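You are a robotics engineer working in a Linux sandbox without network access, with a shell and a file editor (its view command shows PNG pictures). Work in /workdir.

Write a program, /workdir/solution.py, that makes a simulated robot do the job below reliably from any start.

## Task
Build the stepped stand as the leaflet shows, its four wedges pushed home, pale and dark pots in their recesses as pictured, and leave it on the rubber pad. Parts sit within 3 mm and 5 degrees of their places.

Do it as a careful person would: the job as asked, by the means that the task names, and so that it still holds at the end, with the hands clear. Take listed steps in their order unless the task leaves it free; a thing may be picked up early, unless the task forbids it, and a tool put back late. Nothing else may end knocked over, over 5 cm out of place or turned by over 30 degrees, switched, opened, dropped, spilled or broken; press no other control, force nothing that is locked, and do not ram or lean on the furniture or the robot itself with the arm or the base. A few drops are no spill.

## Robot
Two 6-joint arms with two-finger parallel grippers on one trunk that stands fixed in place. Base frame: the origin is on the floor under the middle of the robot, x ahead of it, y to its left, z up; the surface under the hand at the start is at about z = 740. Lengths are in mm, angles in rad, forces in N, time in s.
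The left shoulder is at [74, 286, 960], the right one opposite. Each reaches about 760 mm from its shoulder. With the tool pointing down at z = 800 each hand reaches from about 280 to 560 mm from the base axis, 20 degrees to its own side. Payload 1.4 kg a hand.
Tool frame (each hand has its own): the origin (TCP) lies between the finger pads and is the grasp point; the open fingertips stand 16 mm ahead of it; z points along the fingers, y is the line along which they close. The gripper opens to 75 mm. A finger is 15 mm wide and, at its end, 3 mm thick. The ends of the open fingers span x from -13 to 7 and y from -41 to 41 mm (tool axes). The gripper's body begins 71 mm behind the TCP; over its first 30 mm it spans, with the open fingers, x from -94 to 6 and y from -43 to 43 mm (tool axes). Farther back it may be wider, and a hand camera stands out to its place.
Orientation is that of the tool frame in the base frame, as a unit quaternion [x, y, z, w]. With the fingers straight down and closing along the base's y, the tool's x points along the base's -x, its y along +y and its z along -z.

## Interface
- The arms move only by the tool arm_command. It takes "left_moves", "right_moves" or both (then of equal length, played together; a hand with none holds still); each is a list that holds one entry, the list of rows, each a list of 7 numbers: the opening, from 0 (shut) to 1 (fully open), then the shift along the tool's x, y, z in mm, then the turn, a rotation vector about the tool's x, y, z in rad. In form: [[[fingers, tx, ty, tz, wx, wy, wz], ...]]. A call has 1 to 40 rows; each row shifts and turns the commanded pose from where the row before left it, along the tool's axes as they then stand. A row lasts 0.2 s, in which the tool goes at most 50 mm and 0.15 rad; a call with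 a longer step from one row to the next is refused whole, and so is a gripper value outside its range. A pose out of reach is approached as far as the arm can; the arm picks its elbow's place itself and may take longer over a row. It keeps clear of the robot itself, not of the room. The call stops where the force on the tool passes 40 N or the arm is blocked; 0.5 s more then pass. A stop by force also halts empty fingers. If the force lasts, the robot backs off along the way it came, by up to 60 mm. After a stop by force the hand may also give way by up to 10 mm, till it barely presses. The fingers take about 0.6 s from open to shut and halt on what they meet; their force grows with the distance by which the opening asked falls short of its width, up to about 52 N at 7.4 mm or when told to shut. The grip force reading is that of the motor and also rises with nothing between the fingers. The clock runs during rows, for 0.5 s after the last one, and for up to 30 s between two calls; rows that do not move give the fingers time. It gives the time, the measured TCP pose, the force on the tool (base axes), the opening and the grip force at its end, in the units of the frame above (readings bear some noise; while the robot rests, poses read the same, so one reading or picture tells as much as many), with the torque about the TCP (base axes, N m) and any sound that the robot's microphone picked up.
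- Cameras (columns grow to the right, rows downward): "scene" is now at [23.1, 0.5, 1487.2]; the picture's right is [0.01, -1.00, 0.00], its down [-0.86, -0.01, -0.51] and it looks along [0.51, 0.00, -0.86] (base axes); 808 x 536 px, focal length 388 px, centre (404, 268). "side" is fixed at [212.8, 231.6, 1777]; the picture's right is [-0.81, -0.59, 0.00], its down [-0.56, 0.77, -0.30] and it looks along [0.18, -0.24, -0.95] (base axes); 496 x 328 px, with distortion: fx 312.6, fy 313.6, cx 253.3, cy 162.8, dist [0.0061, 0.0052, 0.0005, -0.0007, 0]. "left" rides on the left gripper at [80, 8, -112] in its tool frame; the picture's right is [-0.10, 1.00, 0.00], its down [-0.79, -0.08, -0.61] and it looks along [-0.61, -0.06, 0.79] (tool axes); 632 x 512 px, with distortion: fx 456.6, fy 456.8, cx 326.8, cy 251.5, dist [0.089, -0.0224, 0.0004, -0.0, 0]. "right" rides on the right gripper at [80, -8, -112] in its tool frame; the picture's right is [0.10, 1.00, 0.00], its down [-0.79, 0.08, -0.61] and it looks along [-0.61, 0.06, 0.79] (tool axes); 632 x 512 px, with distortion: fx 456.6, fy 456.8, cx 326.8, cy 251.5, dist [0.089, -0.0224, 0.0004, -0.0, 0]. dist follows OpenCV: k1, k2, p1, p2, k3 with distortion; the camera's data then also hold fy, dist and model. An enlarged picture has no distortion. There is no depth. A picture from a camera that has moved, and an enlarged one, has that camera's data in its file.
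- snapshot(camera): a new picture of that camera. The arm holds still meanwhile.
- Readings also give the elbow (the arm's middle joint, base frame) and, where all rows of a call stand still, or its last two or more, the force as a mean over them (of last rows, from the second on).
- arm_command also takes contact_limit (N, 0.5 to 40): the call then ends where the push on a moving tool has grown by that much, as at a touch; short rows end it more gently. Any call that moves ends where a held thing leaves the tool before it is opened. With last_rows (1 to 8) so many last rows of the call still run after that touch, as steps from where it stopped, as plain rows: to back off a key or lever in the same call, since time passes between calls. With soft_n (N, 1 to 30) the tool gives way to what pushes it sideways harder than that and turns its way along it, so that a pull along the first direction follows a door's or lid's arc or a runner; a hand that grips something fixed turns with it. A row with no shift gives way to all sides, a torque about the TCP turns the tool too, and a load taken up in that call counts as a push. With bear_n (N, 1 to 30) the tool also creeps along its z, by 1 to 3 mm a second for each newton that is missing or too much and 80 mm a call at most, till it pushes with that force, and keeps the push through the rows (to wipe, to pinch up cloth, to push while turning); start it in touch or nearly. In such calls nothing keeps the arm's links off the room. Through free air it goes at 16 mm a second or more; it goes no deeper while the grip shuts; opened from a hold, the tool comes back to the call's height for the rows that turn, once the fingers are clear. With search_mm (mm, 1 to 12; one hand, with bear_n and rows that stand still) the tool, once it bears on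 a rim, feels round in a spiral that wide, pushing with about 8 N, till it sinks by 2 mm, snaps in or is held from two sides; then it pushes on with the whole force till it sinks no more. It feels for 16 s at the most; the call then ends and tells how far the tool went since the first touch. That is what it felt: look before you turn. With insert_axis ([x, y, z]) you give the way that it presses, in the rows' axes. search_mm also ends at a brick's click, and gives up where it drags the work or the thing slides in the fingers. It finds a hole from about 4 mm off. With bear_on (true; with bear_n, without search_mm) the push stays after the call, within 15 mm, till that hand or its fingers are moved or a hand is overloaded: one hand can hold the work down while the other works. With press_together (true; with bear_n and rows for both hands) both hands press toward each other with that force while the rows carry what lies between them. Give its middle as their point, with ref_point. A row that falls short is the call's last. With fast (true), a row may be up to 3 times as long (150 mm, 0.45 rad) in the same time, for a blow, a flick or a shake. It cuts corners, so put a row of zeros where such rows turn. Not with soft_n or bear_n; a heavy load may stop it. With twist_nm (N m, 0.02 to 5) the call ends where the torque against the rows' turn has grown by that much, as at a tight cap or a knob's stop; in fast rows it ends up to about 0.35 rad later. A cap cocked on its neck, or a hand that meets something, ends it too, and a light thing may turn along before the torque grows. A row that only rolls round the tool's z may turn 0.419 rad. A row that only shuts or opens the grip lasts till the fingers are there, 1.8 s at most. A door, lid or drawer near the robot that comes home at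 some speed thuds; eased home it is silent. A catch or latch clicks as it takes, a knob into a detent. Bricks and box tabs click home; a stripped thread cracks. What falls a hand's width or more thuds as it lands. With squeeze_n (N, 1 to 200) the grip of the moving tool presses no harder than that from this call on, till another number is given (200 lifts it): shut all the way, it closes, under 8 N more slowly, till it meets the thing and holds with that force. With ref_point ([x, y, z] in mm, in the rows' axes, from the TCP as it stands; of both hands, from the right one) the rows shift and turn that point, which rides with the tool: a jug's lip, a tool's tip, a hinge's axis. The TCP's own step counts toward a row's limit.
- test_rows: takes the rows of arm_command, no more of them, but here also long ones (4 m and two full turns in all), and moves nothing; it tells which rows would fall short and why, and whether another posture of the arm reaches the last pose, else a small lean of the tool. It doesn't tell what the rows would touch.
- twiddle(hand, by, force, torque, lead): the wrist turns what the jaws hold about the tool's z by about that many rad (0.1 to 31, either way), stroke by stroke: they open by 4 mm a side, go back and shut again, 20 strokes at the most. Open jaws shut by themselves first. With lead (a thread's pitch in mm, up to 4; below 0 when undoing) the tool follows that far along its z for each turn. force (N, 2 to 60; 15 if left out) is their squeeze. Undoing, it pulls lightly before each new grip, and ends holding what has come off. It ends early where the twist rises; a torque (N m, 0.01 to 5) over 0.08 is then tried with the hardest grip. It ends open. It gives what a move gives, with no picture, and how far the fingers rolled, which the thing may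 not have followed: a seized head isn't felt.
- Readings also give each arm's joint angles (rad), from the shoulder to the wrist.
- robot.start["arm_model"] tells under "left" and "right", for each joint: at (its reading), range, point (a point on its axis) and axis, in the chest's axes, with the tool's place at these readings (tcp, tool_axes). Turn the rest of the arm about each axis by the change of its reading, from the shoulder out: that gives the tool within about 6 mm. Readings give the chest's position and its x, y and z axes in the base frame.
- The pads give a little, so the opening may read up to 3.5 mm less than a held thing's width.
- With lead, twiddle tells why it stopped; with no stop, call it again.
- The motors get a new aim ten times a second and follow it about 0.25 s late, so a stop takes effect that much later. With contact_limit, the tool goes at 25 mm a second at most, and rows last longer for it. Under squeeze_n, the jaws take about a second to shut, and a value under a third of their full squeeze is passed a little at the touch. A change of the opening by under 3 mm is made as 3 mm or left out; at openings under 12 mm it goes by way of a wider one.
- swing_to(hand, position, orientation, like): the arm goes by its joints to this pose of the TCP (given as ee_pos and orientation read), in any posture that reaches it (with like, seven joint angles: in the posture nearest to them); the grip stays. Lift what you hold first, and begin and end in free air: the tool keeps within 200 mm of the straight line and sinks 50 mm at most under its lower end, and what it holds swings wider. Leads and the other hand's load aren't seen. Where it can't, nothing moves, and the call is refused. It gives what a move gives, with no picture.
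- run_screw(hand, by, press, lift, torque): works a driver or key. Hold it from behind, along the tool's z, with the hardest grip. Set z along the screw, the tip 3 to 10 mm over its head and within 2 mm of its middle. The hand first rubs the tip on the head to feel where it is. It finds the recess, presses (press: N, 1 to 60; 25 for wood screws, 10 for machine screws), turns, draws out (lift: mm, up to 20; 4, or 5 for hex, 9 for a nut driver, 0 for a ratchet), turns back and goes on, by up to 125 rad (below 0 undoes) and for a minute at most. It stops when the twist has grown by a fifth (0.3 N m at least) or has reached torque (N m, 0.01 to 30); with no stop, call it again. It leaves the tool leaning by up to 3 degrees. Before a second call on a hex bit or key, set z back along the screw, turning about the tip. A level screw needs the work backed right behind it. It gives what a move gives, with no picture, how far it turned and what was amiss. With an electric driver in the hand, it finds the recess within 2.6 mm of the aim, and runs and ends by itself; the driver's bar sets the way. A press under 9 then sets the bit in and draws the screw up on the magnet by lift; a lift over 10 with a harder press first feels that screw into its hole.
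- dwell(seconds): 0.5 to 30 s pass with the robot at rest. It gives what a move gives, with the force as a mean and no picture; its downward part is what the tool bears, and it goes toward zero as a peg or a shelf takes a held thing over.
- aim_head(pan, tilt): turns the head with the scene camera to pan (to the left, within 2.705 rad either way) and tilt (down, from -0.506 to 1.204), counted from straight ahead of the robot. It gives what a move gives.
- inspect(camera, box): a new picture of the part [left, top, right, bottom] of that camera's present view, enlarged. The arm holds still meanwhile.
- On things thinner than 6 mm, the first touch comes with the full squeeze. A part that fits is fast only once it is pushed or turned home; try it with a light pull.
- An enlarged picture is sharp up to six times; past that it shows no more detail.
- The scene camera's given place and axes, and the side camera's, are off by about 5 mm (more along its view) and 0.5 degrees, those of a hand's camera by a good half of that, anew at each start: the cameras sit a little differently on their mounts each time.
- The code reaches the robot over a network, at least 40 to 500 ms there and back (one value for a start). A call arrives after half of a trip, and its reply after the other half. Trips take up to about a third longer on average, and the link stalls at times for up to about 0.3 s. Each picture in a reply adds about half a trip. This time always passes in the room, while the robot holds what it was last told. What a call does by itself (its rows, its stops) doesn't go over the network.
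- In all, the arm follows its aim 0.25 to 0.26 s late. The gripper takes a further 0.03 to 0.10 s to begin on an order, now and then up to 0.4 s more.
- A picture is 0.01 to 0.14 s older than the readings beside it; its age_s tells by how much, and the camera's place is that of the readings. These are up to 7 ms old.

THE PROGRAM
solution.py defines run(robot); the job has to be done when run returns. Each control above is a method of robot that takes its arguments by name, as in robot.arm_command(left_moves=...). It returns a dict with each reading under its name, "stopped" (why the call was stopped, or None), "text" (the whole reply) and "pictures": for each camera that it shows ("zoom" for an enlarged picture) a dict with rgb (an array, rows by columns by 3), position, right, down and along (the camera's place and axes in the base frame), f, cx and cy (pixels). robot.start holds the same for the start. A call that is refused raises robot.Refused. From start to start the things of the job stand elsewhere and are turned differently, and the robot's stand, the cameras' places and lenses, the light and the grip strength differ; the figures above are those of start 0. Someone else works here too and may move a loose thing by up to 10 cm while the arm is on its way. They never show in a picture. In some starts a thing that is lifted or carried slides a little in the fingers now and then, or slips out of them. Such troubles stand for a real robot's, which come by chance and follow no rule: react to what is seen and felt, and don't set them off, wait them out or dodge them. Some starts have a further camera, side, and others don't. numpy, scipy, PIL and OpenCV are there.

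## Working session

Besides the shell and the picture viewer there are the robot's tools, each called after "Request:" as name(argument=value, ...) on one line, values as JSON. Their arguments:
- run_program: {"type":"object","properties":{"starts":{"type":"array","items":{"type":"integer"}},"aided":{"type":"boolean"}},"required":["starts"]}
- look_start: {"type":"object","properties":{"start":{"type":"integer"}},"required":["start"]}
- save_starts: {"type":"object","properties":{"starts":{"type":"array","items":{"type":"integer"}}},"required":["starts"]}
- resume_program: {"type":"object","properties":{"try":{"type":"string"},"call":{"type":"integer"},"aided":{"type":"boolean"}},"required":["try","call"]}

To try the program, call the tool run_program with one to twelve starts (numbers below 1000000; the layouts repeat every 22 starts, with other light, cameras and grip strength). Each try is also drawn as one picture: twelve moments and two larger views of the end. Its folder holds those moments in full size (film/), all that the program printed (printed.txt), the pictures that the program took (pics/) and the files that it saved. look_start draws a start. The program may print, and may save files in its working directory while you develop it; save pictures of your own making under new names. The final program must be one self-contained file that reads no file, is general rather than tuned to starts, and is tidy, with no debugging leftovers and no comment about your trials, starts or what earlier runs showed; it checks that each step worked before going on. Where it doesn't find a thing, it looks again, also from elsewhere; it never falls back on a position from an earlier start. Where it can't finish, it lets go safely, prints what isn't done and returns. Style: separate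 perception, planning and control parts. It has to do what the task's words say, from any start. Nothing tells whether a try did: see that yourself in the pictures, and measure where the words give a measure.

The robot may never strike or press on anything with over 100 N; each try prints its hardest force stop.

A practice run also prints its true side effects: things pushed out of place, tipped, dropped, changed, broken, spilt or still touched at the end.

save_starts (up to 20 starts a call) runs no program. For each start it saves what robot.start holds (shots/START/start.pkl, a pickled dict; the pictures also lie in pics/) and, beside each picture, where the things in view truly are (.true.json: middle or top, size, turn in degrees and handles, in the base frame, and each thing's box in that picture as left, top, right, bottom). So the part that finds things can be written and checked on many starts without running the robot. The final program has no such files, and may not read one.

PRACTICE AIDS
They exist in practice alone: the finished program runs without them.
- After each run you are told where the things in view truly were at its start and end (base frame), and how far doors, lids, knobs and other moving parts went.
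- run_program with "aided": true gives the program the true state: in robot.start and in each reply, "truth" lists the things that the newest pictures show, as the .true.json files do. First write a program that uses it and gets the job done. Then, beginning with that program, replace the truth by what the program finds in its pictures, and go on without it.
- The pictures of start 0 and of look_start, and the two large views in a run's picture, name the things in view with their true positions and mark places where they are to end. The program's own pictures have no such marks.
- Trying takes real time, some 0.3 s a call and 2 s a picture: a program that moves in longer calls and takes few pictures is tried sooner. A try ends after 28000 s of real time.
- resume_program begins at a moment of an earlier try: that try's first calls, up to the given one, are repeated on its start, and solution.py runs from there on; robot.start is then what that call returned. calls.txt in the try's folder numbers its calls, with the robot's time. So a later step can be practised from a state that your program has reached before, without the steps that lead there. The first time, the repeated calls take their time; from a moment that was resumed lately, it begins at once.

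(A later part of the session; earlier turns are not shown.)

```bash
cd /workdir && cat src/b_kin.py src/d_vision.py
```

```text
class Kinematics:
    """Closed-form kinematics of one arm: a yaw joint, three pitch joints and a two-joint wrist."""

    def __init__(self, model, chest):
        keep = [0, 1, 3, 4, 5, 6]
        self.at = np.array(model["at"])[keep]
        self.limits = np.array(model["range"])[keep]
        self.points = np.array(model["point"])[keep] + chest
        self.axes = np.array([unit(model["axis"][i]) for i in keep])
        u, _, vt = np.linalg.svd(np.array(model["tool_axes"]).T)
        self.home = pose(np.array(model["tcp"]) + chest, u @ vt)
        p, a = self.points, self.axes
        wrist = p[4] + a[4] * ((p[5] - p[4]) @ a[4])
        self.wrist_in_tool = apply(inv(self.home), wrist)
        self.base = p[0]
        out = np.cross(a[1], Z)
        self.shoulder = np.array([(p[1] - p[0]) @ out, p[1][2]])
        self.lengths = [np.linalg.norm(v) for v in (p[2] - p[1], p[3] - p[2], wrist - p[3])]
        self.bend = math.atan2((p[3] - p[2]) @ out, (p[3] - p[2])[2]) - self.at[1] - self.at[2]
        self.signs = np.sign([a[0][2], a[4] @ out, -a[5] @ self.home[:3, 2]])

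    def frames(self, q):
        """The motion of each link from the model's posture to posture q."""
        T, result = np.eye(4), []
        for p, a, angle in zip(self.points, self.axes, np.asarray(q) - self.at):
            R = rot(a * angle)
            T = T @ pose(p - R @ p, R)
            result.append(T)
        return result

    def forward(self, q):
        return self.frames(q)[-1] @ self.home

    def joint_places(self, q):
        return np.array([apply(T, p) for T, p in zip(self.frames(q), self.points)])

    def jacobian(self, q):
        frames = self.frames(q)
        tcp = (frames[-1] @ self.home)[:3, 3]
        axes = np.array([T[:3, :3] @ a for T, a in zip(frames, self.axes)])
        places = np.array([apply(T, p) for T, p in zip(frames, self.points)])
        return np.vstack([np.cross(axes, tcp - places).T, axes.T])

    def inverse(self, T):
        """Joint angles for a tool pose, or None where it is too far or too near."""
        wrist = apply(T, self.wrist_in_tool)
        dx, dy = wrist[:2] - self.base[:2]
        heading = math.atan2(dy, dx)
        out = np.array([math.cos(heading), math.sin(heading), 0.0])
        side = np.array([-out[1], out[0], 0.0])
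        z = T[:3, 2]
        pitch = math.atan2(z @ out, z[2]) % (2 * math.pi)
        upper, fore, drop = self.lengths
        r = math.hypot(dx, dy) - self.shoulder[0] - drop * math.sin(pitch)
        h = wrist[2] - self.shoulder[1] - drop * math.cos(pitch)
        c = (r * r + h * h - upper ** 2 - fore ** 2) / (2 * upper * fore)
        if abs(c) >= 1:
            return None
        elbow = math.acos(c)
        q2 = math.atan2(r, h) - math.atan2(fore * math.sin(elbow), upper + fore * c)
        q3 = elbow - self.bend
        swing = math.asin(max(-1.0, min(1.0, z @ side)))
        back = math.cos(pitch) * out - math.sin(pitch) * Z
        roll = math.atan2(np.cross(back, T[:3, 0]) @ z, back @ T[:3, 0])
        return np.array([self.signs[0] * heading, q2, q3, pitch - q2 - q3,
                         math.pi / 2 + self.signs[1] * swing, -self.signs[2] * roll])

    def slack(self, q):
        """How far, in rad, a posture keeps from the joints' ends; below 0 if there is none."""
        if q is None:
            return -1.0
        straight = 0.5 * (q[2] + self.bend - 0.15)
        return float(min((q - self.limits[:, 0]).min(), (self.limits[:, 1] - q).min(), straight))


def skew(v):
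    return np.cross(np.eye(3), v)


class Calibration:
    """What lies between an arm's readings and its true tool pose, learnt from what the hand's camera sees.

    The state holds a shift and a turn of the base, the joints' offsets, a shift of the tool, and a local rest that
    fades as the arm moves on."""

    BACKLASH = 0.002
    LOCAL = np.array([0.7] * 3 + [0.0028] * 3)

    def __init__(self, kinematics, usual):
        self.kin = kinematics
        self.state = np.zeros(21)
        self.state[7] = 0.008
        spreads = np.r_[5.0, 5.0, 3.0, 0.006, 0.006, 0.01, 0.009, 0.012, 0.016, 0.035, 0.03, 0.045, [2.0] * 3, self.LOCAL]
        mix = np.eye(21)
        mix[:3, 8:12] = -kinematics.jacobian(usual)[:3, 2:]
        self.doubt = (mix * spreads ** 2) @ mix.T
        self.play = 0.0
        self.q = self.read = None

    def follow(self, q, read):
        """Takes in a new reading."""
        if self.q is not None:
            self.play = float(np.clip(self.play - (q[0] - self.q[0]), -self.BACKLASH, self.BACKLASH))
            d, w = gap(self.read, read)
            way = np.linalg.norm(d) / 80 + np.linalg.norm(w) / 0.4
            fade = np.r_[np.ones(15), [math.exp(-way - 0.1) if way else 1.0] * 6]
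            self.state *= fade
            self.doubt *= np.outer(fade, fade)
            self.doubt[15:, 15:] += np.diag((1 - fade[15:] ** 2) * self.LOCAL ** 2)
        self.q, self.read = q, read

    def _parts(self):
        x, base = self.state, self.kin.base
        offsets = x[6:12] + np.eye(6)[0] * self.play
        return shifted(turned(np.eye(4), x[3:6], base), x[:3]), offsets, pose(x[12:15] + x[15:18], rot(x[18:]))

    def true_pose(self):
        base, offsets, tool = self._parts()
        return base @ self.kin.forward(self.q + offsets) @ inv(self.kin.forward(self.q)) @ self.read @ tool

    def posture_for(self, T):
        """The joint readings at which the tool truly has this pose, or None."""
        base, offsets, tool = self._parts()
        q = self.kin.inverse(inv(base) @ T @ inv(tool))
        return None if q is None else q - offsets

    def _sensitivity(self):
        back = block_diag(*[self.read[:3, :3].T] * 2)
        base = np.block([[np.eye(3), -skew(self.read[:3, 3] - self.kin.base)], [np.zeros((3, 3)), np.eye(3)]])
        return np.hstack([back @ base, back @ self.kin.jacobian(self.q), np.eye(6)[:, :3], np.eye(6)])

    def tool_doubt(self):
        A = self._sensitivity()
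        return A @ self.doubt @ A.T

    def learn(self, seen, doubt):
        """Takes in where a fit, begun from true_pose and tool_doubt, has put the tool, and its remaining doubt."""
        A, before = self._sensitivity(), self.tool_doubt()
        gain = self.doubt @ A.T @ np.linalg.inv(before)
        for _ in range(2):
            error = inv(self.true_pose()) @ seen
            self.state += gain @ np.r_[error[:3, 3], rotvec(error)]
        self.doubt -= gain @ (before - doubt) @ gain.T


# ---------------------------------------------------------------- perception: fitting solids to pictures

def spread(shift, turn):
    """Covariance of a pose from standard deviations in mm and degrees along its own axes."""
    return np.diag(np.concatenate([np.broadcast_to(shift, 3), np.radians(np.broadcast_to(turn, 3))]).astype(float) ** 2)


class Body:
    """A rigid thing. Its pose is held relative to what carries it, with a covariance along its own axes."""

    def __init__(self, name, shape, local, parent=None, doubt=None):
        self.name, self.shape, self.local, self.parent = name, shape, local, parent
        self.doubt = spread(0.1, 0.02) if doubt is None else doubt

    @property
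    def T(self):
        return self.local if self.parent is None else self.parent.T @ self.local

    @T.setter
    def T(self, T):
        self.local = T if self.parent is None else inv(self.parent.T) @ T

    def attach(self, parent):
        T, self.parent = self.T, parent
        self.T = T

    def chain(self):
        return [self] + (self.parent.chain() if self.parent else [])

    def at(self, point):
        return apply(self.T, point)


class View:
    """One picture with its lens; the camera is a body."""

    def __init__(self, picture, camera):
        self.camera = camera
        self.rgb = np.asarray(picture["rgb"])
        self.size = np.array(self.rgb.shape[1::-1])
        self.focal = np.array([picture["f"], picture.get("fy", picture["f"])], float)
        self.centre = np.array([picture["cx"], picture["cy"]], float) - 0.5
        self.dist = np.array(picture.get("dist", np.zeros(5)), float)
        self.tones = np.log(cv2.GaussianBlur(self.rgb.astype(np.float32), (0, 0), 0.9) + 12)

    def project(self, points):
        """Pixels of points in the room, and their depths."""
        q = apply(inv(self.camera.T), points)
        depth = np.maximum(q[..., 2], 1e-3)
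        x, y = np.clip(q[..., 0] / depth, -2, 2), np.clip(q[..., 1] / depth, -2, 2)
        k1, k2, p1, p2, k3 = self.dist
        r2 = np.minimum(x * x + y * y, 1.5)
        gain = 1 + r2 * (k1 + r2 * (k2 + r2 * k3))
        bent = np.stack([x * gain + 2 * p1 * x * y + p2 * (r2 + 2 * x * x),
                         y * gain + 2 * p2 * x * y + p1 * (r2 + 2 * y * y)], -1)
        return bent * self.focal + self.centre, q[..., 2]

    def shows(self, points, margin=4):
        pixels, depth = self.project(points)
        return (depth > 20) & (pixels > margin).all(-1) & (pixels < self.size - 1 - margin).all(-1)

    def sample(self, image, pixels):
        pixels = pixels.astype(np.float32)
        return cv2.remap(image, pixels[..., 0], pixels[..., 1], cv2.INTER_LINEAR, borderMode=cv2.BORDER_REPLICATE)


def first_hits(origin, targets, bodies):
    """For rays through the targets: the distance to the first body met, its index and the normal there."""
    rays = targets - origin
    rays /= np.linalg.norm(rays, axis=1, keepdims=True)
    nearest, which, normals = np.full(len(rays), np.inf), np.full(len(rays), -1), np.zeros_like(rays)
    for index, body in enumerate(bodies):
        T, shape = body.T, body.shape
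        start, local = apply(inv(T), origin), rays @ T[:3, :3]
        with np.errstate(divide="ignore", invalid="ignore"):
            a, b = (shape.low - start) / local, (shape.high - start) / local
        entry, leave = np.minimum(a, b).max(1), np.maximum(a, b).min(1)
        near = np.flatnonzero((entry <= leave) & (leave > 0) & (entry < nearest))
        if len(near):
            t, n = shape.pierce(start, local[near])
            closer = t < nearest[near]
            near = near[closer]
            nearest[near], which[near], normals[near] = t[closer], index, n[closer] @ T[:3, :3].T
    return nearest, which, normals


class Trace:
    """The creases of one body that one view should show, and the edges that the picture has across them."""

    def __init__(self, view, body, room, screens):
        self.view, self.body = view, body
        local, tangents = body.shape.edges
        T, eye = body.T, view.camera.T[:3, 3]
        points, tangents = apply(T, local), tangents @ T[:3, :3].T
        keep = np.flatnonzero(view.shows(points, margin=6))
        if len(keep):
            reach = np.linalg.norm(points[keep] - eye, axis=1)
            keep = keep[first_hits(eye, points[keep], room + screens)[0] > reach - 0.5]
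        points, tangents = points[keep], tangents[keep]
        sight = points - eye
        reach = np.linalg.norm(sight, axis=1, keepdims=True)
        across = np.cross(sight / reach, tangents)
        lie = np.linalg.norm(across, axis=1, keepdims=True)
        pixel = across / np.maximum(lie, 1e-6) * reach / view.focal[0]
        good = lie[:, 0] > 0.15
        self.warmer = self.brighter = np.zeros(0)
        if len(keep):
            sides = [first_hits(eye, points + k * pixel, room) for k in (-2.8, -0.3, 0.3, 2.8)]
            for (_, b0, n0), (_, b1, n1) in (sides[:2], sides[2:]):
                good &= (b0 == b1) & (np.linalg.norm(n0 - n1, axis=1) < 0.3)
            (d0, b0, n0), (d1, b1, n1) = sides[1:3]
            tints = np.array([b.shape.tint for b in room] + [np.nan])
            self.warmer = np.nan_to_num(np.sign(tints[b1] - tints[b0]))
            rise = n1[:, 2] - n0[:, 2]
            self.brighter = np.where((tints[b0] == tints[b1]) & (np.abs(rise) > 0.5), np.sign(rise), 0)
            if body.shape.tint == DARK:
                self.brighter = np.where(tints[b0] == DARK, 1, 0) - (tints[b1] == DARK)
                good &= self.brighter != 0
            good &= (tints[b0] != tints[b1]) | (np.linalg.norm(n0 - n1, axis=1) > 0.4)
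        self.local, self.warmer, self.brighter = local[keep][good], self.warmer[good], self.brighter[good]
        points, tangents, pixel = points[good], tangents[good], pixel[good]
        self.start = view.project(points)[0]
        along = view.project(points + 0.1 * tangents)[0] - self.start
        self.along = along / np.linalg.norm(along, axis=1, keepdims=True)
        self.normal = self.along[:, ::-1] * (1, -1)
        self.normal *= np.sign(((view.project(points + pixel)[0] - self.start) * self.normal).sum(1))[:, None]

    def __len__(self):
        return len(self.local)

    def linearise(self, free):
        """Each point's present offset along its normal, and how that changes with the free bodies' poses."""
        points = self.body.at(self.local)
        pixels = self.view.project(points)[0]
        pull = np.stack([((self.view.project(points + 0.05 * e)[0] - pixels) * self.normal).sum(1)
                         for e in np.eye(3)], 1) / 0.05
        J = np.zeros((len(points), 6 * len(free)))
        for i, body in enumerate(free):
            sign = (body in self.body.chain()) - (body in self.view.camera.chain())
            if sign:
                T = body.T
                J[:, 6 * i:6 * i + 6] = sign * np.hstack([pull @ T[:3, :3], np.cross(points - T[:3, 3], pull) @ T[:3, :3]])
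        return ((pixels - self.start) * self.normal).sum(1), J

    def scan(self, radius):
        """Edge strength (0 to 1) along each normal, kept at its peaks only, and the peaks' exact places."""
        steps = np.arange(-radius - 2, radius + 3)
        line = self.start[:, None] + steps[None, :, None] * self.normal[:, None]
        tones = np.mean([self.view.sample(self.view.tones, line + k * self.along[:, None]) for k in (-2, 0, 2)], 0)
        slope = (tones[:, 2:] - tones[:, :-2]) / 2
        light, warmth = slope.mean(2), slope[..., 0] - 0.7 * slope[..., 1] - 0.3 * slope[..., 2]
        size = np.sqrt(light ** 2 + 4 * warmth ** 2)
        before, here, after = size[:, :-2], size[:, 1:-1], size[:, 2:]
        peak = (here >= before) & (here > after)
        place = steps[2:-2] + np.where(peak, 0.5 * (before - after) / np.minimum(before - 2 * here + after, -1e-9), 0)
        wrong = (warmth[:, 1:-1] * self.warmer[:, None] < -0.002) | (light[:, 1:-1] * self.brighter[:, None] < 0)
        strength = here ** 2 / (here ** 2 + 0.03 ** 2)
        return np.where(peak, strength * np.where(wrong, 0.25, 1.0), 0), place


class Fit:
    """Moves the free bodies, within their doubts, until the creases of the seen ones lie on the pictures' edges."""

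    def __init__(self, views, seen, free, room, screens=()):
        self.views, self.seen, self.free = views, seen, free
        self.room, self.screens = list(room), list(screens)
        self.origins = [b.local.copy() for b in free]
        self.prior = block_diag(*(b.doubt for b in free))
        self.state = np.zeros(6 * len(free))
        self.posterior = self.prior
        self.traces = []

    def _set(self, state):
        self.state = state
        for body, origin, d in zip(self.free, self.origins, state.reshape(-1, 6)):
            body.local = origin @ pose(d[:3], rot(d[3:]))

    def _gather(self, radius=None):
        traces = (Trace(v, b, self.room, self.screens) for v in self.views for b in self.seen)
        self.traces = [t for t in traces if len(t) >= 4]
        if not self.traces:
            return False
        self.J = np.vstack([t.linearise(self.free)[1] for t in self.traces])
        self.unsure = np.sqrt(((self.J @ self.prior) * self.J).sum(1))
        self.radius = radius or int(np.clip(3 * np.percentile(self.unsure, 90) + 4, 6, 90))
        self.strength, self.place = (np.vstack(a) for a in zip(*(t.scan(self.radius) for t in self.traces)))
        self.share = np.concatenate([np.full(len(t), min(1.0, math.sqrt(40 / len(t)))) for t in self.traces])
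        return True

    def _match(self, offset, width):
        """The best edge near each point: how far off it is and how much it counts."""
        miss = self.place - offset[:, None]
        vote = self.strength * np.exp(-0.5 * (miss / width) ** 2)
        rows, best = np.arange(len(miss)), vote.argmax(1)
        return miss[rows, best], vote[rows, best]

    def _descend(self, step, widths):
        stiffness = np.linalg.inv(self.prior)
        for width in widths:
            miss, vote = self._match(self.J @ step, width)
            weighted = self.J.T * (vote * self.share / max(0.8, 0.7 * width) ** 2)
            posterior = np.linalg.inv(weighted @ self.J + stiffness)
            step = step + posterior @ (weighted @ miss - stiffness @ (self.state + step))
        total = self.state + step
        score = self._match(self.J @ step, 1.2)[1] @ self.share - 0.5 * total @ stiffness @ total
        return score, step, posterior

    def _guesses(self, count):
        """The most promising of many random poses drawn from the prior."""
        rng = np.random.default_rng(0)
        rows = rng.permutation(len(self.J))[:400]
        J, root = self.J[rows], np.linalg.cholesky(self.prior)
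        scale = max(1.5, 0.22 * np.median(self.unsure))
        draws = rng.standard_normal((count, len(root))) * rng.uniform(0.5, 1.4, (count, 1))
        for shrink in (1.0, 0.5):
            width = max(1.5, scale * shrink)
            span = np.arange(-self.radius, self.radius + 1)
            soft = np.max([np.roll(self.strength[rows], k, 1) * math.exp(-0.5 * (k / width) ** 2)
                           for k in range(-int(2 * width), int(2 * width) + 1)], 0)
            soft -= soft.mean(1, keepdims=True)
            columns = np.rint(draws @ (J @ root).T).astype(int) + self.radius
            gain = soft[np.arange(len(rows)), np.clip(columns, 0, len(span) - 1)] * ((columns >= 0) & (columns < len(span)))
            order = np.argsort(0.5 * (draws ** 2).sum(1) - gain @ self.share[rows])
            best = draws[order[:12]]
            draws = np.vstack([best, np.repeat(best, count // 24, 0)
                               + 0.22 * rng.standard_normal((count // 24 * 12, len(root)))])
        return best[:8] @ root.T, width

    def solve(self):
        if not self._gather():
            return self
        starts, width = [np.zeros_like(self.state)], 2.0
        if np.percentile(self.unsure, 80) > 2:
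            guesses, width = self._guesses(3000)
            starts += list(guesses)
        widths = list(np.geomspace(1.5 * width, 1.2, 7))
        self._set(self.state + max((self._descend(s, widths) for s in starts), key=lambda r: r[0])[1])
        for widths in ((2.0, 1.6, 1.3, 1.0, 1.0), (1.2, 1.0, 0.9, 0.9)):
            if self._gather(radius=6):
                _, step, self.posterior = self._descend(np.zeros_like(self.state), widths)
                self._set(self.state + step)
                self.votes = self._match(self.J @ step, 1.2)[1]
        return self

    def support(self, body=None, view=None):
        """How many crease points were in sight, and their mean edge strength; those between like colours count less."""
        weights = [(body in [None] + t.body.chain() and view in (None, t.view)) * np.where(t.warmer == 0, 0.3, 1.0)
                   for t in self.traces]
        weights = np.concatenate(weights + [[]])
        count = np.count_nonzero(weights)
        return count, float(self.votes @ weights / weights.sum()) if count else 0.0

    def keep(self):
        for i, body in enumerate(self.free):
            body.doubt = self.posterior[6 * i:6 * i + 6, 6 * i:6 * i + 6] + spread(0.03, 0.01)

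    def undo(self):
        self._set(np.zeros_like(self.state))
```

```bash
cd /workdir && cat src/e_find.py src/f_eyes.py
```

```text
# ---------------------------------------------------------------- perception: searching the table for a shape

class Overhead:
    """The edges that some views show, laid onto level planes over a rectangle of the table."""

    STEP = 1.5

    def __init__(self, views, low, high):
        self.views, self.low = views, np.asarray(low, float)
        xs, ys = (np.arange(a, b, self.STEP) for a, b in zip(low, high))
        self.cells = np.stack(np.meshgrid(xs, ys, indexing="ij"), -1)
        self.fields = {}

    def field(self, z):
        """Edge strength as a complex number whose angle is twice the direction across the edge."""
        if z not in self.fields:
            points = np.dstack([self.cells, np.full(self.cells.shape[:2], float(z))])
            field, finest = np.zeros(points.shape[:2], np.complex64), np.zeros(points.shape[:2])
            for view in self.views:
                pixels, depth = view.project(points)
                detail = np.where(view.shows(points, margin=8), view.focal[0] / np.maximum(depth, 1), 0)
                blur = max(0.3, 0.4 * self.STEP * detail.max())
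                tones = view.sample(cv2.GaussianBlur(view.tones, (0, 0), blur), pixels)
                dx, dy = np.gradient(tones, axis=(0, 1))
                slope = dx + 1j * dy
                twice = slope.mean(2) ** 2 + 4 * (slope @ (1, -0.7, -0.3)) ** 2
                field = np.where(detail > finest, twice / (np.abs(twice) + 0.06 ** 2), field)
                finest = np.maximum(detail, finest)
            self.fields[z] = field.astype(np.complex64)
        return self.fields[z]

    def candidates(self, shape, rest, turns, count, apart):
        """The likeliest poses of a shape that rests like this, over the given turns about the vertical."""
        points, tangents = shape.edges
        points, tangents = apply(rest, points), tangents @ rest[:3, :3].T
        eye = np.array([0, 0, 1e5])
        depth = first_hits(eye, points, [Body("", shape, rest)])[0]
        keep = (np.abs(tangents[:, 2]) < 0.3) & (depth > eye[2] - points[:, 2] - 1.5)
        keep = np.random.default_rng(0).permutation(np.flatnonzero(keep))[:160]
        points, weights = points[keep], tangents[keep, 1] ** 2 - tangents[keep, 0] ** 2
        levels = np.rint(points[:, 2] / 2).astype(int) * 2
        rim = int(np.linalg.norm(points[:, :2], axis=1).max() / self.STEP) + 2
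        rows, columns = self.cells.shape[:2]
        best, best_turn = np.full((rows, columns), -1.0, np.float32), np.zeros((rows, columns))
        for turn in turns:
            offsets = np.rint((points @ rot(Z * turn).T)[:, :2] / self.STEP).astype(int) + rim
            score = np.zeros((rows, columns), np.float32)
            for z in np.unique(levels):
                along = np.pad((self.field(z) * np.complex64(np.exp(-2j * turn))).real, rim)
                for (i, j), weight in zip(offsets[levels == z], weights[levels == z]):
                    (np.add if weight > 0 else np.subtract)(score, along[i:i + rows, j:j + columns], out=score)
            best_turn[score > best] = turn
            best = np.maximum(best, score)
        found = []
        for _ in range(count):
            at = np.unravel_index(best.argmax(), best.shape)
            found.append((float(best[at]) / len(points), pose((*self.cells[at], 0), rot(Z * best_turn[at])) @ rest))
            best[np.linalg.norm(self.cells - self.cells[at], axis=-1) < apart] = -1
        return found


# ---------------------------------------------------------------- perception: the room as the cameras show it

class Trouble(Exception):
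    """A step did not work out."""


ON_TABLE = spread((2.5, 2.5, 0.02), (0.02, 0.02, 2.0))
FIXED = spread(0.05, 0.01)


def camera_pose(picture):
    u, _, vt = np.linalg.svd(np.array([picture["right"], picture["down"], picture["along"]], float).T)
    return pose(picture["position"], u @ vt)


def corners_of(bodies):
    return np.vstack([b.at(b.shape.corners) for b in bodies])


class World:
    """The bodies that have been seen, and the fences round what is only to be kept clear of."""

    def __init__(self):
        self.fixtures, self.parts, self.fences = [], [], []
        self.pad = None

    def things(self):
        return self.fixtures + self.parts

    def of(self, shape):
        return [b for b in self.things() if b.shape is shape]

    def set_pad(self, T):
        self.pad = Body("pad", PAD, T, doubt=FIXED)
        self.fixtures = [self.pad, Body("table", TABLE, np.eye(4), self.pad)]
        self.fences = [Body("fence", Shape([solid]), np.eye(4), self.pad) for solid in (
            block((-400, 520), (-480, -443), (-40, 700)), block((510, 550), (-450, 700), (-40, 700)),
            block((-170, 520), (395, 560), (-40, 40)), block((-170, 520), (550, 700), (-40, 220)))]
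        self.fences.append(Body("trunk", Shape([block((-80, 150), (-405, 405), (600, 893))]), np.eye(4)))


class Eyes:
    """Takes pictures, finds the parts in them and keeps their poses up to date."""

    def __init__(self, rig, world):
        self.rig, self.world = rig, world
        self.head = self.wide = None

    def face(self, point):
        """Turns the head to a place on the table."""
        self.rig.call("aim_head", pan=math.atan2(point[1], point[0]), tilt=1.04)
        picture = self.rig.picture("scene")
        self.head = Body("head", None, camera_pose(picture), doubt=spread((5, 5, 8), 0.5))
        self.wide = View(picture, self.head)

    def scene_view(self, points):
        """The scene camera's picture, enlarged round some points."""
        pixels = self.wide.project(points)[0]
        low, high = pixels.min(0) - 4, pixels.max(0) + 4
        half = max(((high - low) / self.wide.size).max(), 1 / 6) * self.wide.size / 2
        half = np.minimum(half, self.wide.size / 2)
        middle = np.clip((low + high) / 2, half, self.wide.size - half)
        return View(self.rig.picture("scene", [int(v) for v in (*(middle - half), *(middle + half))]), self.head)

    def hand_view(self, arm):
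        return View(self.rig.picture(arm.side), arm.camera)

    def tiles(self, low, high):
        """Enlarged views that cover a rectangle of the table."""
        xs, ys = (np.linspace(a, b, 1 + math.ceil((b - a) / size)) for a, b, size in zip(low, high, (280, 400)))
        return [self.scene_view(block(x, y, (TABLE_Z, TABLE_Z + 60))) for x in zip(xs, xs[1:]) for y in zip(ys, ys[1:])]

    def fit(self, views, seen, free):
        room = self.world.things() + [b for b in seen if b not in self.world.things() and b.shape.tint != DARK]
        fingers = [f for arm in self.rig.arms for f in arm.fingers]
        screens = [b for arm in self.rig.arms for b in arm.links + [arm.tool]]
        return Fit(views, seen, free, room + fingers, screens).solve()

    @staticmethod
    def confirms(fit, body, least=0.5):
        count, strength = fit.support(body)
        return count >= (12 if body.shape is WEDGE else 25) and strength >= least

    def search(self, views, low, high, name, shape, rest, turns, count=1, doubt=ON_TABLE, least=0.5):
        """Up to so many new bodies of one shape in a rectangle of the table."""
        found = []
        apart = max(15, 0.6 * np.ptp(apply(rest, shape.corners), axis=0)[:2].min())
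        for score, T in Overhead(views, low, high).candidates(shape, rest, np.radians(turns), count + 4, apart):
            body = Body(name, shape, T, doubt=doubt)
            if len(found) == count or score < 0.25:
                break
            if any(overlap(body, other) > 5 for other in self.world.parts + found):
                continue
            fit = self.fit(views, [body], [body])
            if self.confirms(fit, body, least):
                fit.keep()
                found.append(body)
        return found

    def calibrate_head(self, views):
        """Sets the scene camera's pose by the pad and the parts that lie or stand about it."""
        parts = self.world.parts
        for _ in range(2):
            self.head.doubt = spread((5, 5, 8), 0.5)
            for part in parts:
                part.doubt = ON_TABLE
            self.fit(views, [self.world.pad] + parts, [self.head] + parts).keep()

    def calibrate_hand(self, arm, pictures):
        """Sets a hand camera's pose by its own fingers, seen at several openings."""
        camera = Body("camera", None, arm.camera.local, doubt=arm.camera.doubt)
        for picture, opening in pictures:
            fingers = [Body("finger", shape, T) for shape, T in finger_poses(opening)]
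            fit = Fit([View(picture, camera)], fingers, [camera], fingers).solve()
            if fit.support()[1] < 0.5:
                fit.undo()
            else:
                fit.keep()
                camera.doubt = 2 * camera.doubt
        arm.camera.local = camera.local

    def look(self, arm, free=(), need=None, scene=None):
        """Measures the hand and some bodies against all that the hand's camera sees, and the scene camera round the
        given points. Tells whether the bodies needed were there; if not, nothing is changed."""
        views = [self.hand_view(arm)] + ([] if scene is None else [self.scene_view(scene)])
        near = [b for b in self.world.things() if b.shape is not TABLE and b.shape is not LEAFLET
                and np.linalg.norm(b.at(b.shape.middle) - arm.tool.T[:3, 3]) < 330]
        arm.tool.doubt = arm.calibration.tool_doubt()
        fit = self.fit(views, near, [arm.tool, *free])
        count, strength = fit.support(view=views[0])
        good = count >= 60 and strength >= 0.5 and all(self.confirms(fit, b) for b in (free if need is None else need))
        if good:
            fit.keep()
            seen = arm.tool.T
            arm.calibration.learn(seen, arm.tool.doubt)
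        else:
            fit.undo()
        arm.refresh()
        return good

    def check(self, bodies, need=None):
        """Measures some bodies with the scene camera alone; tells whether they were there."""
        fit = self.fit([self.scene_view(corners_of(bodies))], bodies, bodies)
        good = all(self.confirms(fit, b) for b in (bodies if need is None else need))
        if good:
            fit.keep()
        else:
            fit.undo()
        return good
```

```bash
cd /workdir && cat src/g_plan.py src/h_arm.py
```

```text
# ---------------------------------------------------------------- planning: clearance, grasps and routes

def hand_pose(point, front, lean=0.0, tip=0.0):
    """The tool at a point, its camera behind it as seen along the level direction front. Its fingers lean to the
    front by lean and, across that, to the left by tip (degrees)."""
    front = unit(front)
    level = np.array([-front, np.cross(Z, front), -Z]).T
    return pose(point, rot(front * math.radians(tip)) @ level @ rot(Y * -math.radians(lean)))


def finger_poses(opening):
    return [(shape, pose(Y * side * opening / 2)) for shape, side in zip(FINGERS, (1, -1))]


def separation(a, b, b_in_a, enough):
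    """The distance between two shapes, or enough if it is more."""
    for solid, points in ((a, apply(b_in_a, b.outline)), (b, apply(inv(b_in_a), a.outline))):
        points = points[((points > solid.low - enough) & (points < solid.high + enough)).all(1)]
        if len(points):
            enough = min(enough, solid.distance(points).min())
    return enough


def overlap(a, b):
    return -separation(a.shape.hull, b.shape.hull, inv(a.T) @ b.T, 0.0)


class Obstacles:
    """Some bodies, as they stand now, to keep clear of."""

    def __init__(self, bodies):
        self.solids = [(b.shape.hull, inv(b.T)) for b in bodies]
        corners = np.array([b.at(b.shape.corners) for b in bodies]).reshape(-1, 8, 3)
        self.low, self.high = corners.min(1), corners.max(1)

    def clearance(self, solids, enough):
        """The least distance from some solids (shape, pose, extra berth), or enough if it is more."""
        for shape, T, berth in solids:
            corners, reach = apply(T, shape.corners), enough + berth
            near = ((self.low < corners.max(0) + reach) & (self.high > corners.min(0) - reach)).all(1)
            for i in np.flatnonzero(near):
                other, back = self.solids[i]
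                enough = separation(other, shape.hull, back @ T, enough + berth) - berth
                if enough <= 0:
                    return enough
        return enough


class Planner:
    """Judges poses of one arm, with what it holds, against all else in the room."""

    SLACK = 0.04

    def __init__(self, arm, world, others, ignore=(), opening=None):
        self.arm = arm
        self.opening = max(arm.opening, arm.order) if opening is None else opening
        self.load = [(b.shape, inv(arm.tool.T) @ b.T) for b in world.parts if arm.tool in b.chain() and b not in ignore]
        bodies = world.things() + world.fences + [b for other in others for b in other.bodies()]
        self.obstacles = Obstacles([b for b in bodies if b not in ignore and arm.tool not in b.chain()])

    def clearance(self, T, enough):
        """How far the arm keeps from everything with the tool at this pose; below 0 if it can't be there."""
        if self.arm.slack(T) < self.SLACK:
            return -99.0
        solids = self.arm.solids(T, self.opening) + [(shape, T @ local, 0) for shape, local in self.load]
        return self.obstacles.clearance(solids, enough)

    def _passable(self, A, B, margin):
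        d, w = gap(A, B)
        n = 2 + int(np.linalg.norm(d) / 12 + np.linalg.norm(w) / 0.07)
        for s in sorted(np.arange(1, n) / n, key=lambda s: abs(s - 0.5)):
            T = between(A, B, s)
            if self.clearance(T, margin(T)) < margin(T) - 0.01:
                return False
        return True

    def _waypoints(self, A, B, count):
        rng = np.random.default_rng(count)
        points = [shifted(T, Z * up) for T in (A, B) for up in (25, 50, 90, 140, 200)]
        qa, qb = self.arm.posture(A), self.arm.posture(B)
        for _ in range(count):
            s = np.clip(rng.uniform(-0.25, 1.25), 0, 1)
            R = rot(Y * -rng.uniform(0, 0.5) * (rng.random() < 0.3)) @ self.arm.kin.forward(qa + s * (qb - qa))[:3, :3]
            p = between(A, B, s)[:3, 3] + rng.normal(0, 0.3 * count ** 0.5 * 15, 3) * (1, 1, 0) + Z * rng.uniform(0, 240)
            points.append(pose(p, R))
        return points

    def route(self, B, room=12.0):
        """Waypoints of a short free way from where the tool is to a pose."""
        A = self.arm.tool.T
        if self.arm.slack(B) < 0:
            raise Trouble("a place is out of reach")
        ends = [(T[:3, 3], min(room, self.clearance(T, room)) - 1.5) for T in (A, B)]

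        def margin(T):
            return min(room, *(have + 0.12 * np.linalg.norm(T[:3, 3] - p) for p, have in ends))

        if self._passable(A, B, margin):
            return [B]
        for count in (60, 250):
            nodes = [A, B] + [T for T in self._waypoints(A, B, count) if self.clearance(T, margin(T)) >= margin(T) - 0.01]
            places, turns = np.array([T[:3, 3] for T in nodes]), np.array([T[:3, :3].ravel() for T in nodes])
            cost = 25 + cdist(places, places) + 50 * cdist(turns, turns)
            free = set()
            for _ in range(6 * count):
                distance, before = dijkstra(cost, indices=1, return_predecessors=True)
                if not np.isfinite(distance[0]):
                    break
                path = [0]
                while path[-1] != 1:
                    path.append(before[path[-1]])
                for i, j in zip(path, path[1:]):
                    if (i, j) not in free and not self._passable(nodes[i], nodes[j], margin):
                        cost[i, j] = cost[j, i] = np.inf
                        break
                    free.add((i, j))
                else:
                    return [nodes[i] for i in path[1:]]
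        if room > 6:
            return self.route(B, room / 2)
        raise Trouble("no free way for the %s arm" % self.arm.side)


# ---------------------------------------------------------------- control

class Slipped(Trouble):
    """What a hand held has left it."""


class Rig:
    """The link to the robot; every reply brings both arms up to date."""

    def __init__(self, robot):
        self.robot = robot
        self.arms = self.left, self.right = Arm(self, "left"), Arm(self, "right")

    def call(self, name, **arguments):
        reply = getattr(self.robot, name)(**arguments)
        for arm in self.arms:
            arm.take_in(reply)
        return reply

    def picture(self, camera, box=None):
        reply = self.robot.snapshot(camera=camera) if box is None else self.robot.inspect(camera=camera, box=box)
        return next(iter(reply["pictures"].values()))


class Arm:
    """One arm. Poses given to it and told by it are true poses in the room, not readings."""

    STROKE = 75.0
    STIFFNESS = np.array([80.0, 80, 80, 10, 10, 10]) * 1000
    effort = None

    def __init__(self, rig, side):
        start = rig.robot.start
        self.rig, self.side, self.sign = rig, side, 1 if side == "left" else -1
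        self.kin = Kinematics(start["arm_model"][side], np.array(start["chest position"]))
        self.calibration = Calibration(self.kin, self.kin.inverse(hand_pose((400, 150 * self.sign, 820), X)))
        self.tool = Body("hand", palm_shape(self.sign), np.eye(4))
        self.fingers = [Body("finger", shape, np.eye(4), self.tool) for shape in FINGERS]
        self.link_solids = link_solids(self.kin)
        self.links = [Body("link", shape, T) for shape, T in self.link_solids]
        self.held = None
        self.take_in(start)
        self.camera = Body("camera", None, inv(self.read) @ camera_pose(start["pictures"][side]), self.tool,
                           spread((3, 3, 5), 0.35))
        self.aim, self.order = self.read, min(self.opening, self.STROKE)
        self.lead, self.sense, self.friction = np.zeros(6), np.zeros(6), np.array([2.5, 3.5, 2, 2.5, 3, 3.5]) / 1000

    def take_in(self, reply):
        self.q = np.array(reply[self.side + "_joint angles"])[[0, 1, 3, 4, 5, 6]]
        told = pose(reply[self.side + "_ee_pos"], Rotation.from_quat(reply[self.side + "_orientation"]).as_matrix())
        self.read = between(told, self.kin.forward(self.q), 0.5)
        self.opening = reply[self.side + "_opening"]
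        self.force = np.array(reply[self.side + "_ft_force"])
        self.calibration.follow(self.q, self.read)
        self.refresh()

    def refresh(self):
        self.tool.T = self.calibration.true_pose()
        for finger, (_, T) in zip(self.fingers, finger_poses(self.opening)):
            finger.local = T
        for link, frame, (_, T) in zip(self.links, self.kin.frames(self.q)[1:], self.link_solids):
            link.T = frame @ T

    def bodies(self):
        return [self.tool] + self.fingers + self.links

    def posture(self, T):
        return self.calibration.posture_for(T)

    def slack(self, T):
        return self.kin.slack(self.posture(T))

    def solids(self, T, opening):
        """The shapes of the hand and the links, their poses and their berths, if the tool were at this pose."""
        frames = self.kin.frames(self.posture(T))[1:]
        return [(shape, T @ local, 0) for shape, local in finger_poses(opening)] + [(self.tool.shape, T, 4)] \
            + [(shape, frame @ local, 8) for frame, (shape, local) in zip(frames, self.link_solids)]

    def _send(self, aims, **options):
        """Plays rows through the given aims."""
        rows = []
        for aim in aims:
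            d, w = gap(self.aim, aim)
            n = 1 + int(max(np.linalg.norm(d) / 48, np.linalg.norm(w) / 0.145))
            for i in range(n):
                step = inv(between(self.aim, aim, i / n)) @ between(self.aim, aim, (i + 1) / n)
                rows.append([self.order / self.STROKE, *map(float, step[:3, 3]), *map(float, rotvec(step))])
            self.aim = aim
        for i in range(0, len(rows), 40):
            reply = self.rig.call("arm_command", **{self.side + "_moves": [rows[i:i + 40]]}, **options)
            if reply["stopped"]:
                self.aim, self.lead = self.read, np.zeros(6)
                break
        if self.held and self.opening < self.grip_width - 3:
            raise Slipped("the %s slipped" % self.held.name)
        return reply["stopped"]

    def play(self, poses, **options):
        """Sends the tool through poses, one to a row; tells why it was stopped, if it was."""
        postures = [self.posture(T) for T in poses]
        if any(q is None for q in postures):
            raise Trouble("a place is out of reach")
        aims = []
        for before, q in zip([self.q] + postures, postures):
            self.sense = np.clip(self.sense + (q - before) / 0.003, -1, 1)
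            aims.append(self.kin.forward(q + self.lead + self.friction * self.sense + self._strain(q)))
        return self._send(aims, **options)

    def _strain(self, q):
        """How far the soft joints must be asked beyond a posture for the tool to exert its effort there."""
        if self.effort is None:
            return 0.0
        force, point = self.effort
        return self.kin.jacobian(q).T @ np.r_[force, np.cross(self.kin.forward(q)[:3, :3] @ point, force)] / self.STIFFNESS

    def bear(self):
        """Takes the held part's weight."""
        weight, centre = self.held.shape.heft
        self.effort = weight * Z, apply(self.held.local, centre)

    def glide(self, waypoints, pace=1.0):
        """Goes along straight lines through the waypoints, gently at their ends."""
        poses, A = [], self.tool.T
        for B in waypoints:
            d, w = gap(A, B)
            n = math.ceil(max(np.linalg.norm(d) / 26, np.linalg.norm(w) / 0.085) / pace + 0.6)
            poses += [between(A, B, 0.5 - 0.5 * math.cos(math.pi * i / n)) for i in range(1, n + 1)]
            A = B
        stopped = self.play(poses + [A] * 2)
        if stopped:
            raise Trouble("the %s arm was stopped: %s" % (self.side, stopped))

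    def settle(self, T, within=0.8, point=(0, 0, 0), tries=3):
        """Works off what friction and load leave between the tool, at a point of it, and a pose."""
        for _ in range(tries):
            if np.linalg.norm(apply(T, point) - self.tool.at(point)) < within \
                    and np.linalg.norm(gap(self.tool.T, T)[1]) < 0.012 * within:
                return
            miss = np.linalg.lstsq(self.kin.jacobian(self.q) * [[1], [1], [1], [120], [120], [120]],
                                   np.concatenate(gap(self.tool.T, T)) * [1, 1, 1, 120, 120, 120], rcond=0.02)[0]
            self.lead = np.clip(self.lead + 0.6 * miss, -0.05, 0.05)
            self.play([T] * 3)

    def move(self, T, within=0.8, point=(0, 0, 0), pace=0.5):
        self.glide([T], pace)
        self.settle(T, within, point)

    def set_fingers(self, width):
        self.order = float(np.clip(width, 0, self.STROKE))
        self._send([self.aim])

    def relax(self):
        """Lets the tool stop pressing on anything."""
        self.sense, self.lead, self.effort = np.zeros(6), 0.5 * self.lead, None
        self.play([self.tool.T] * 2)
```

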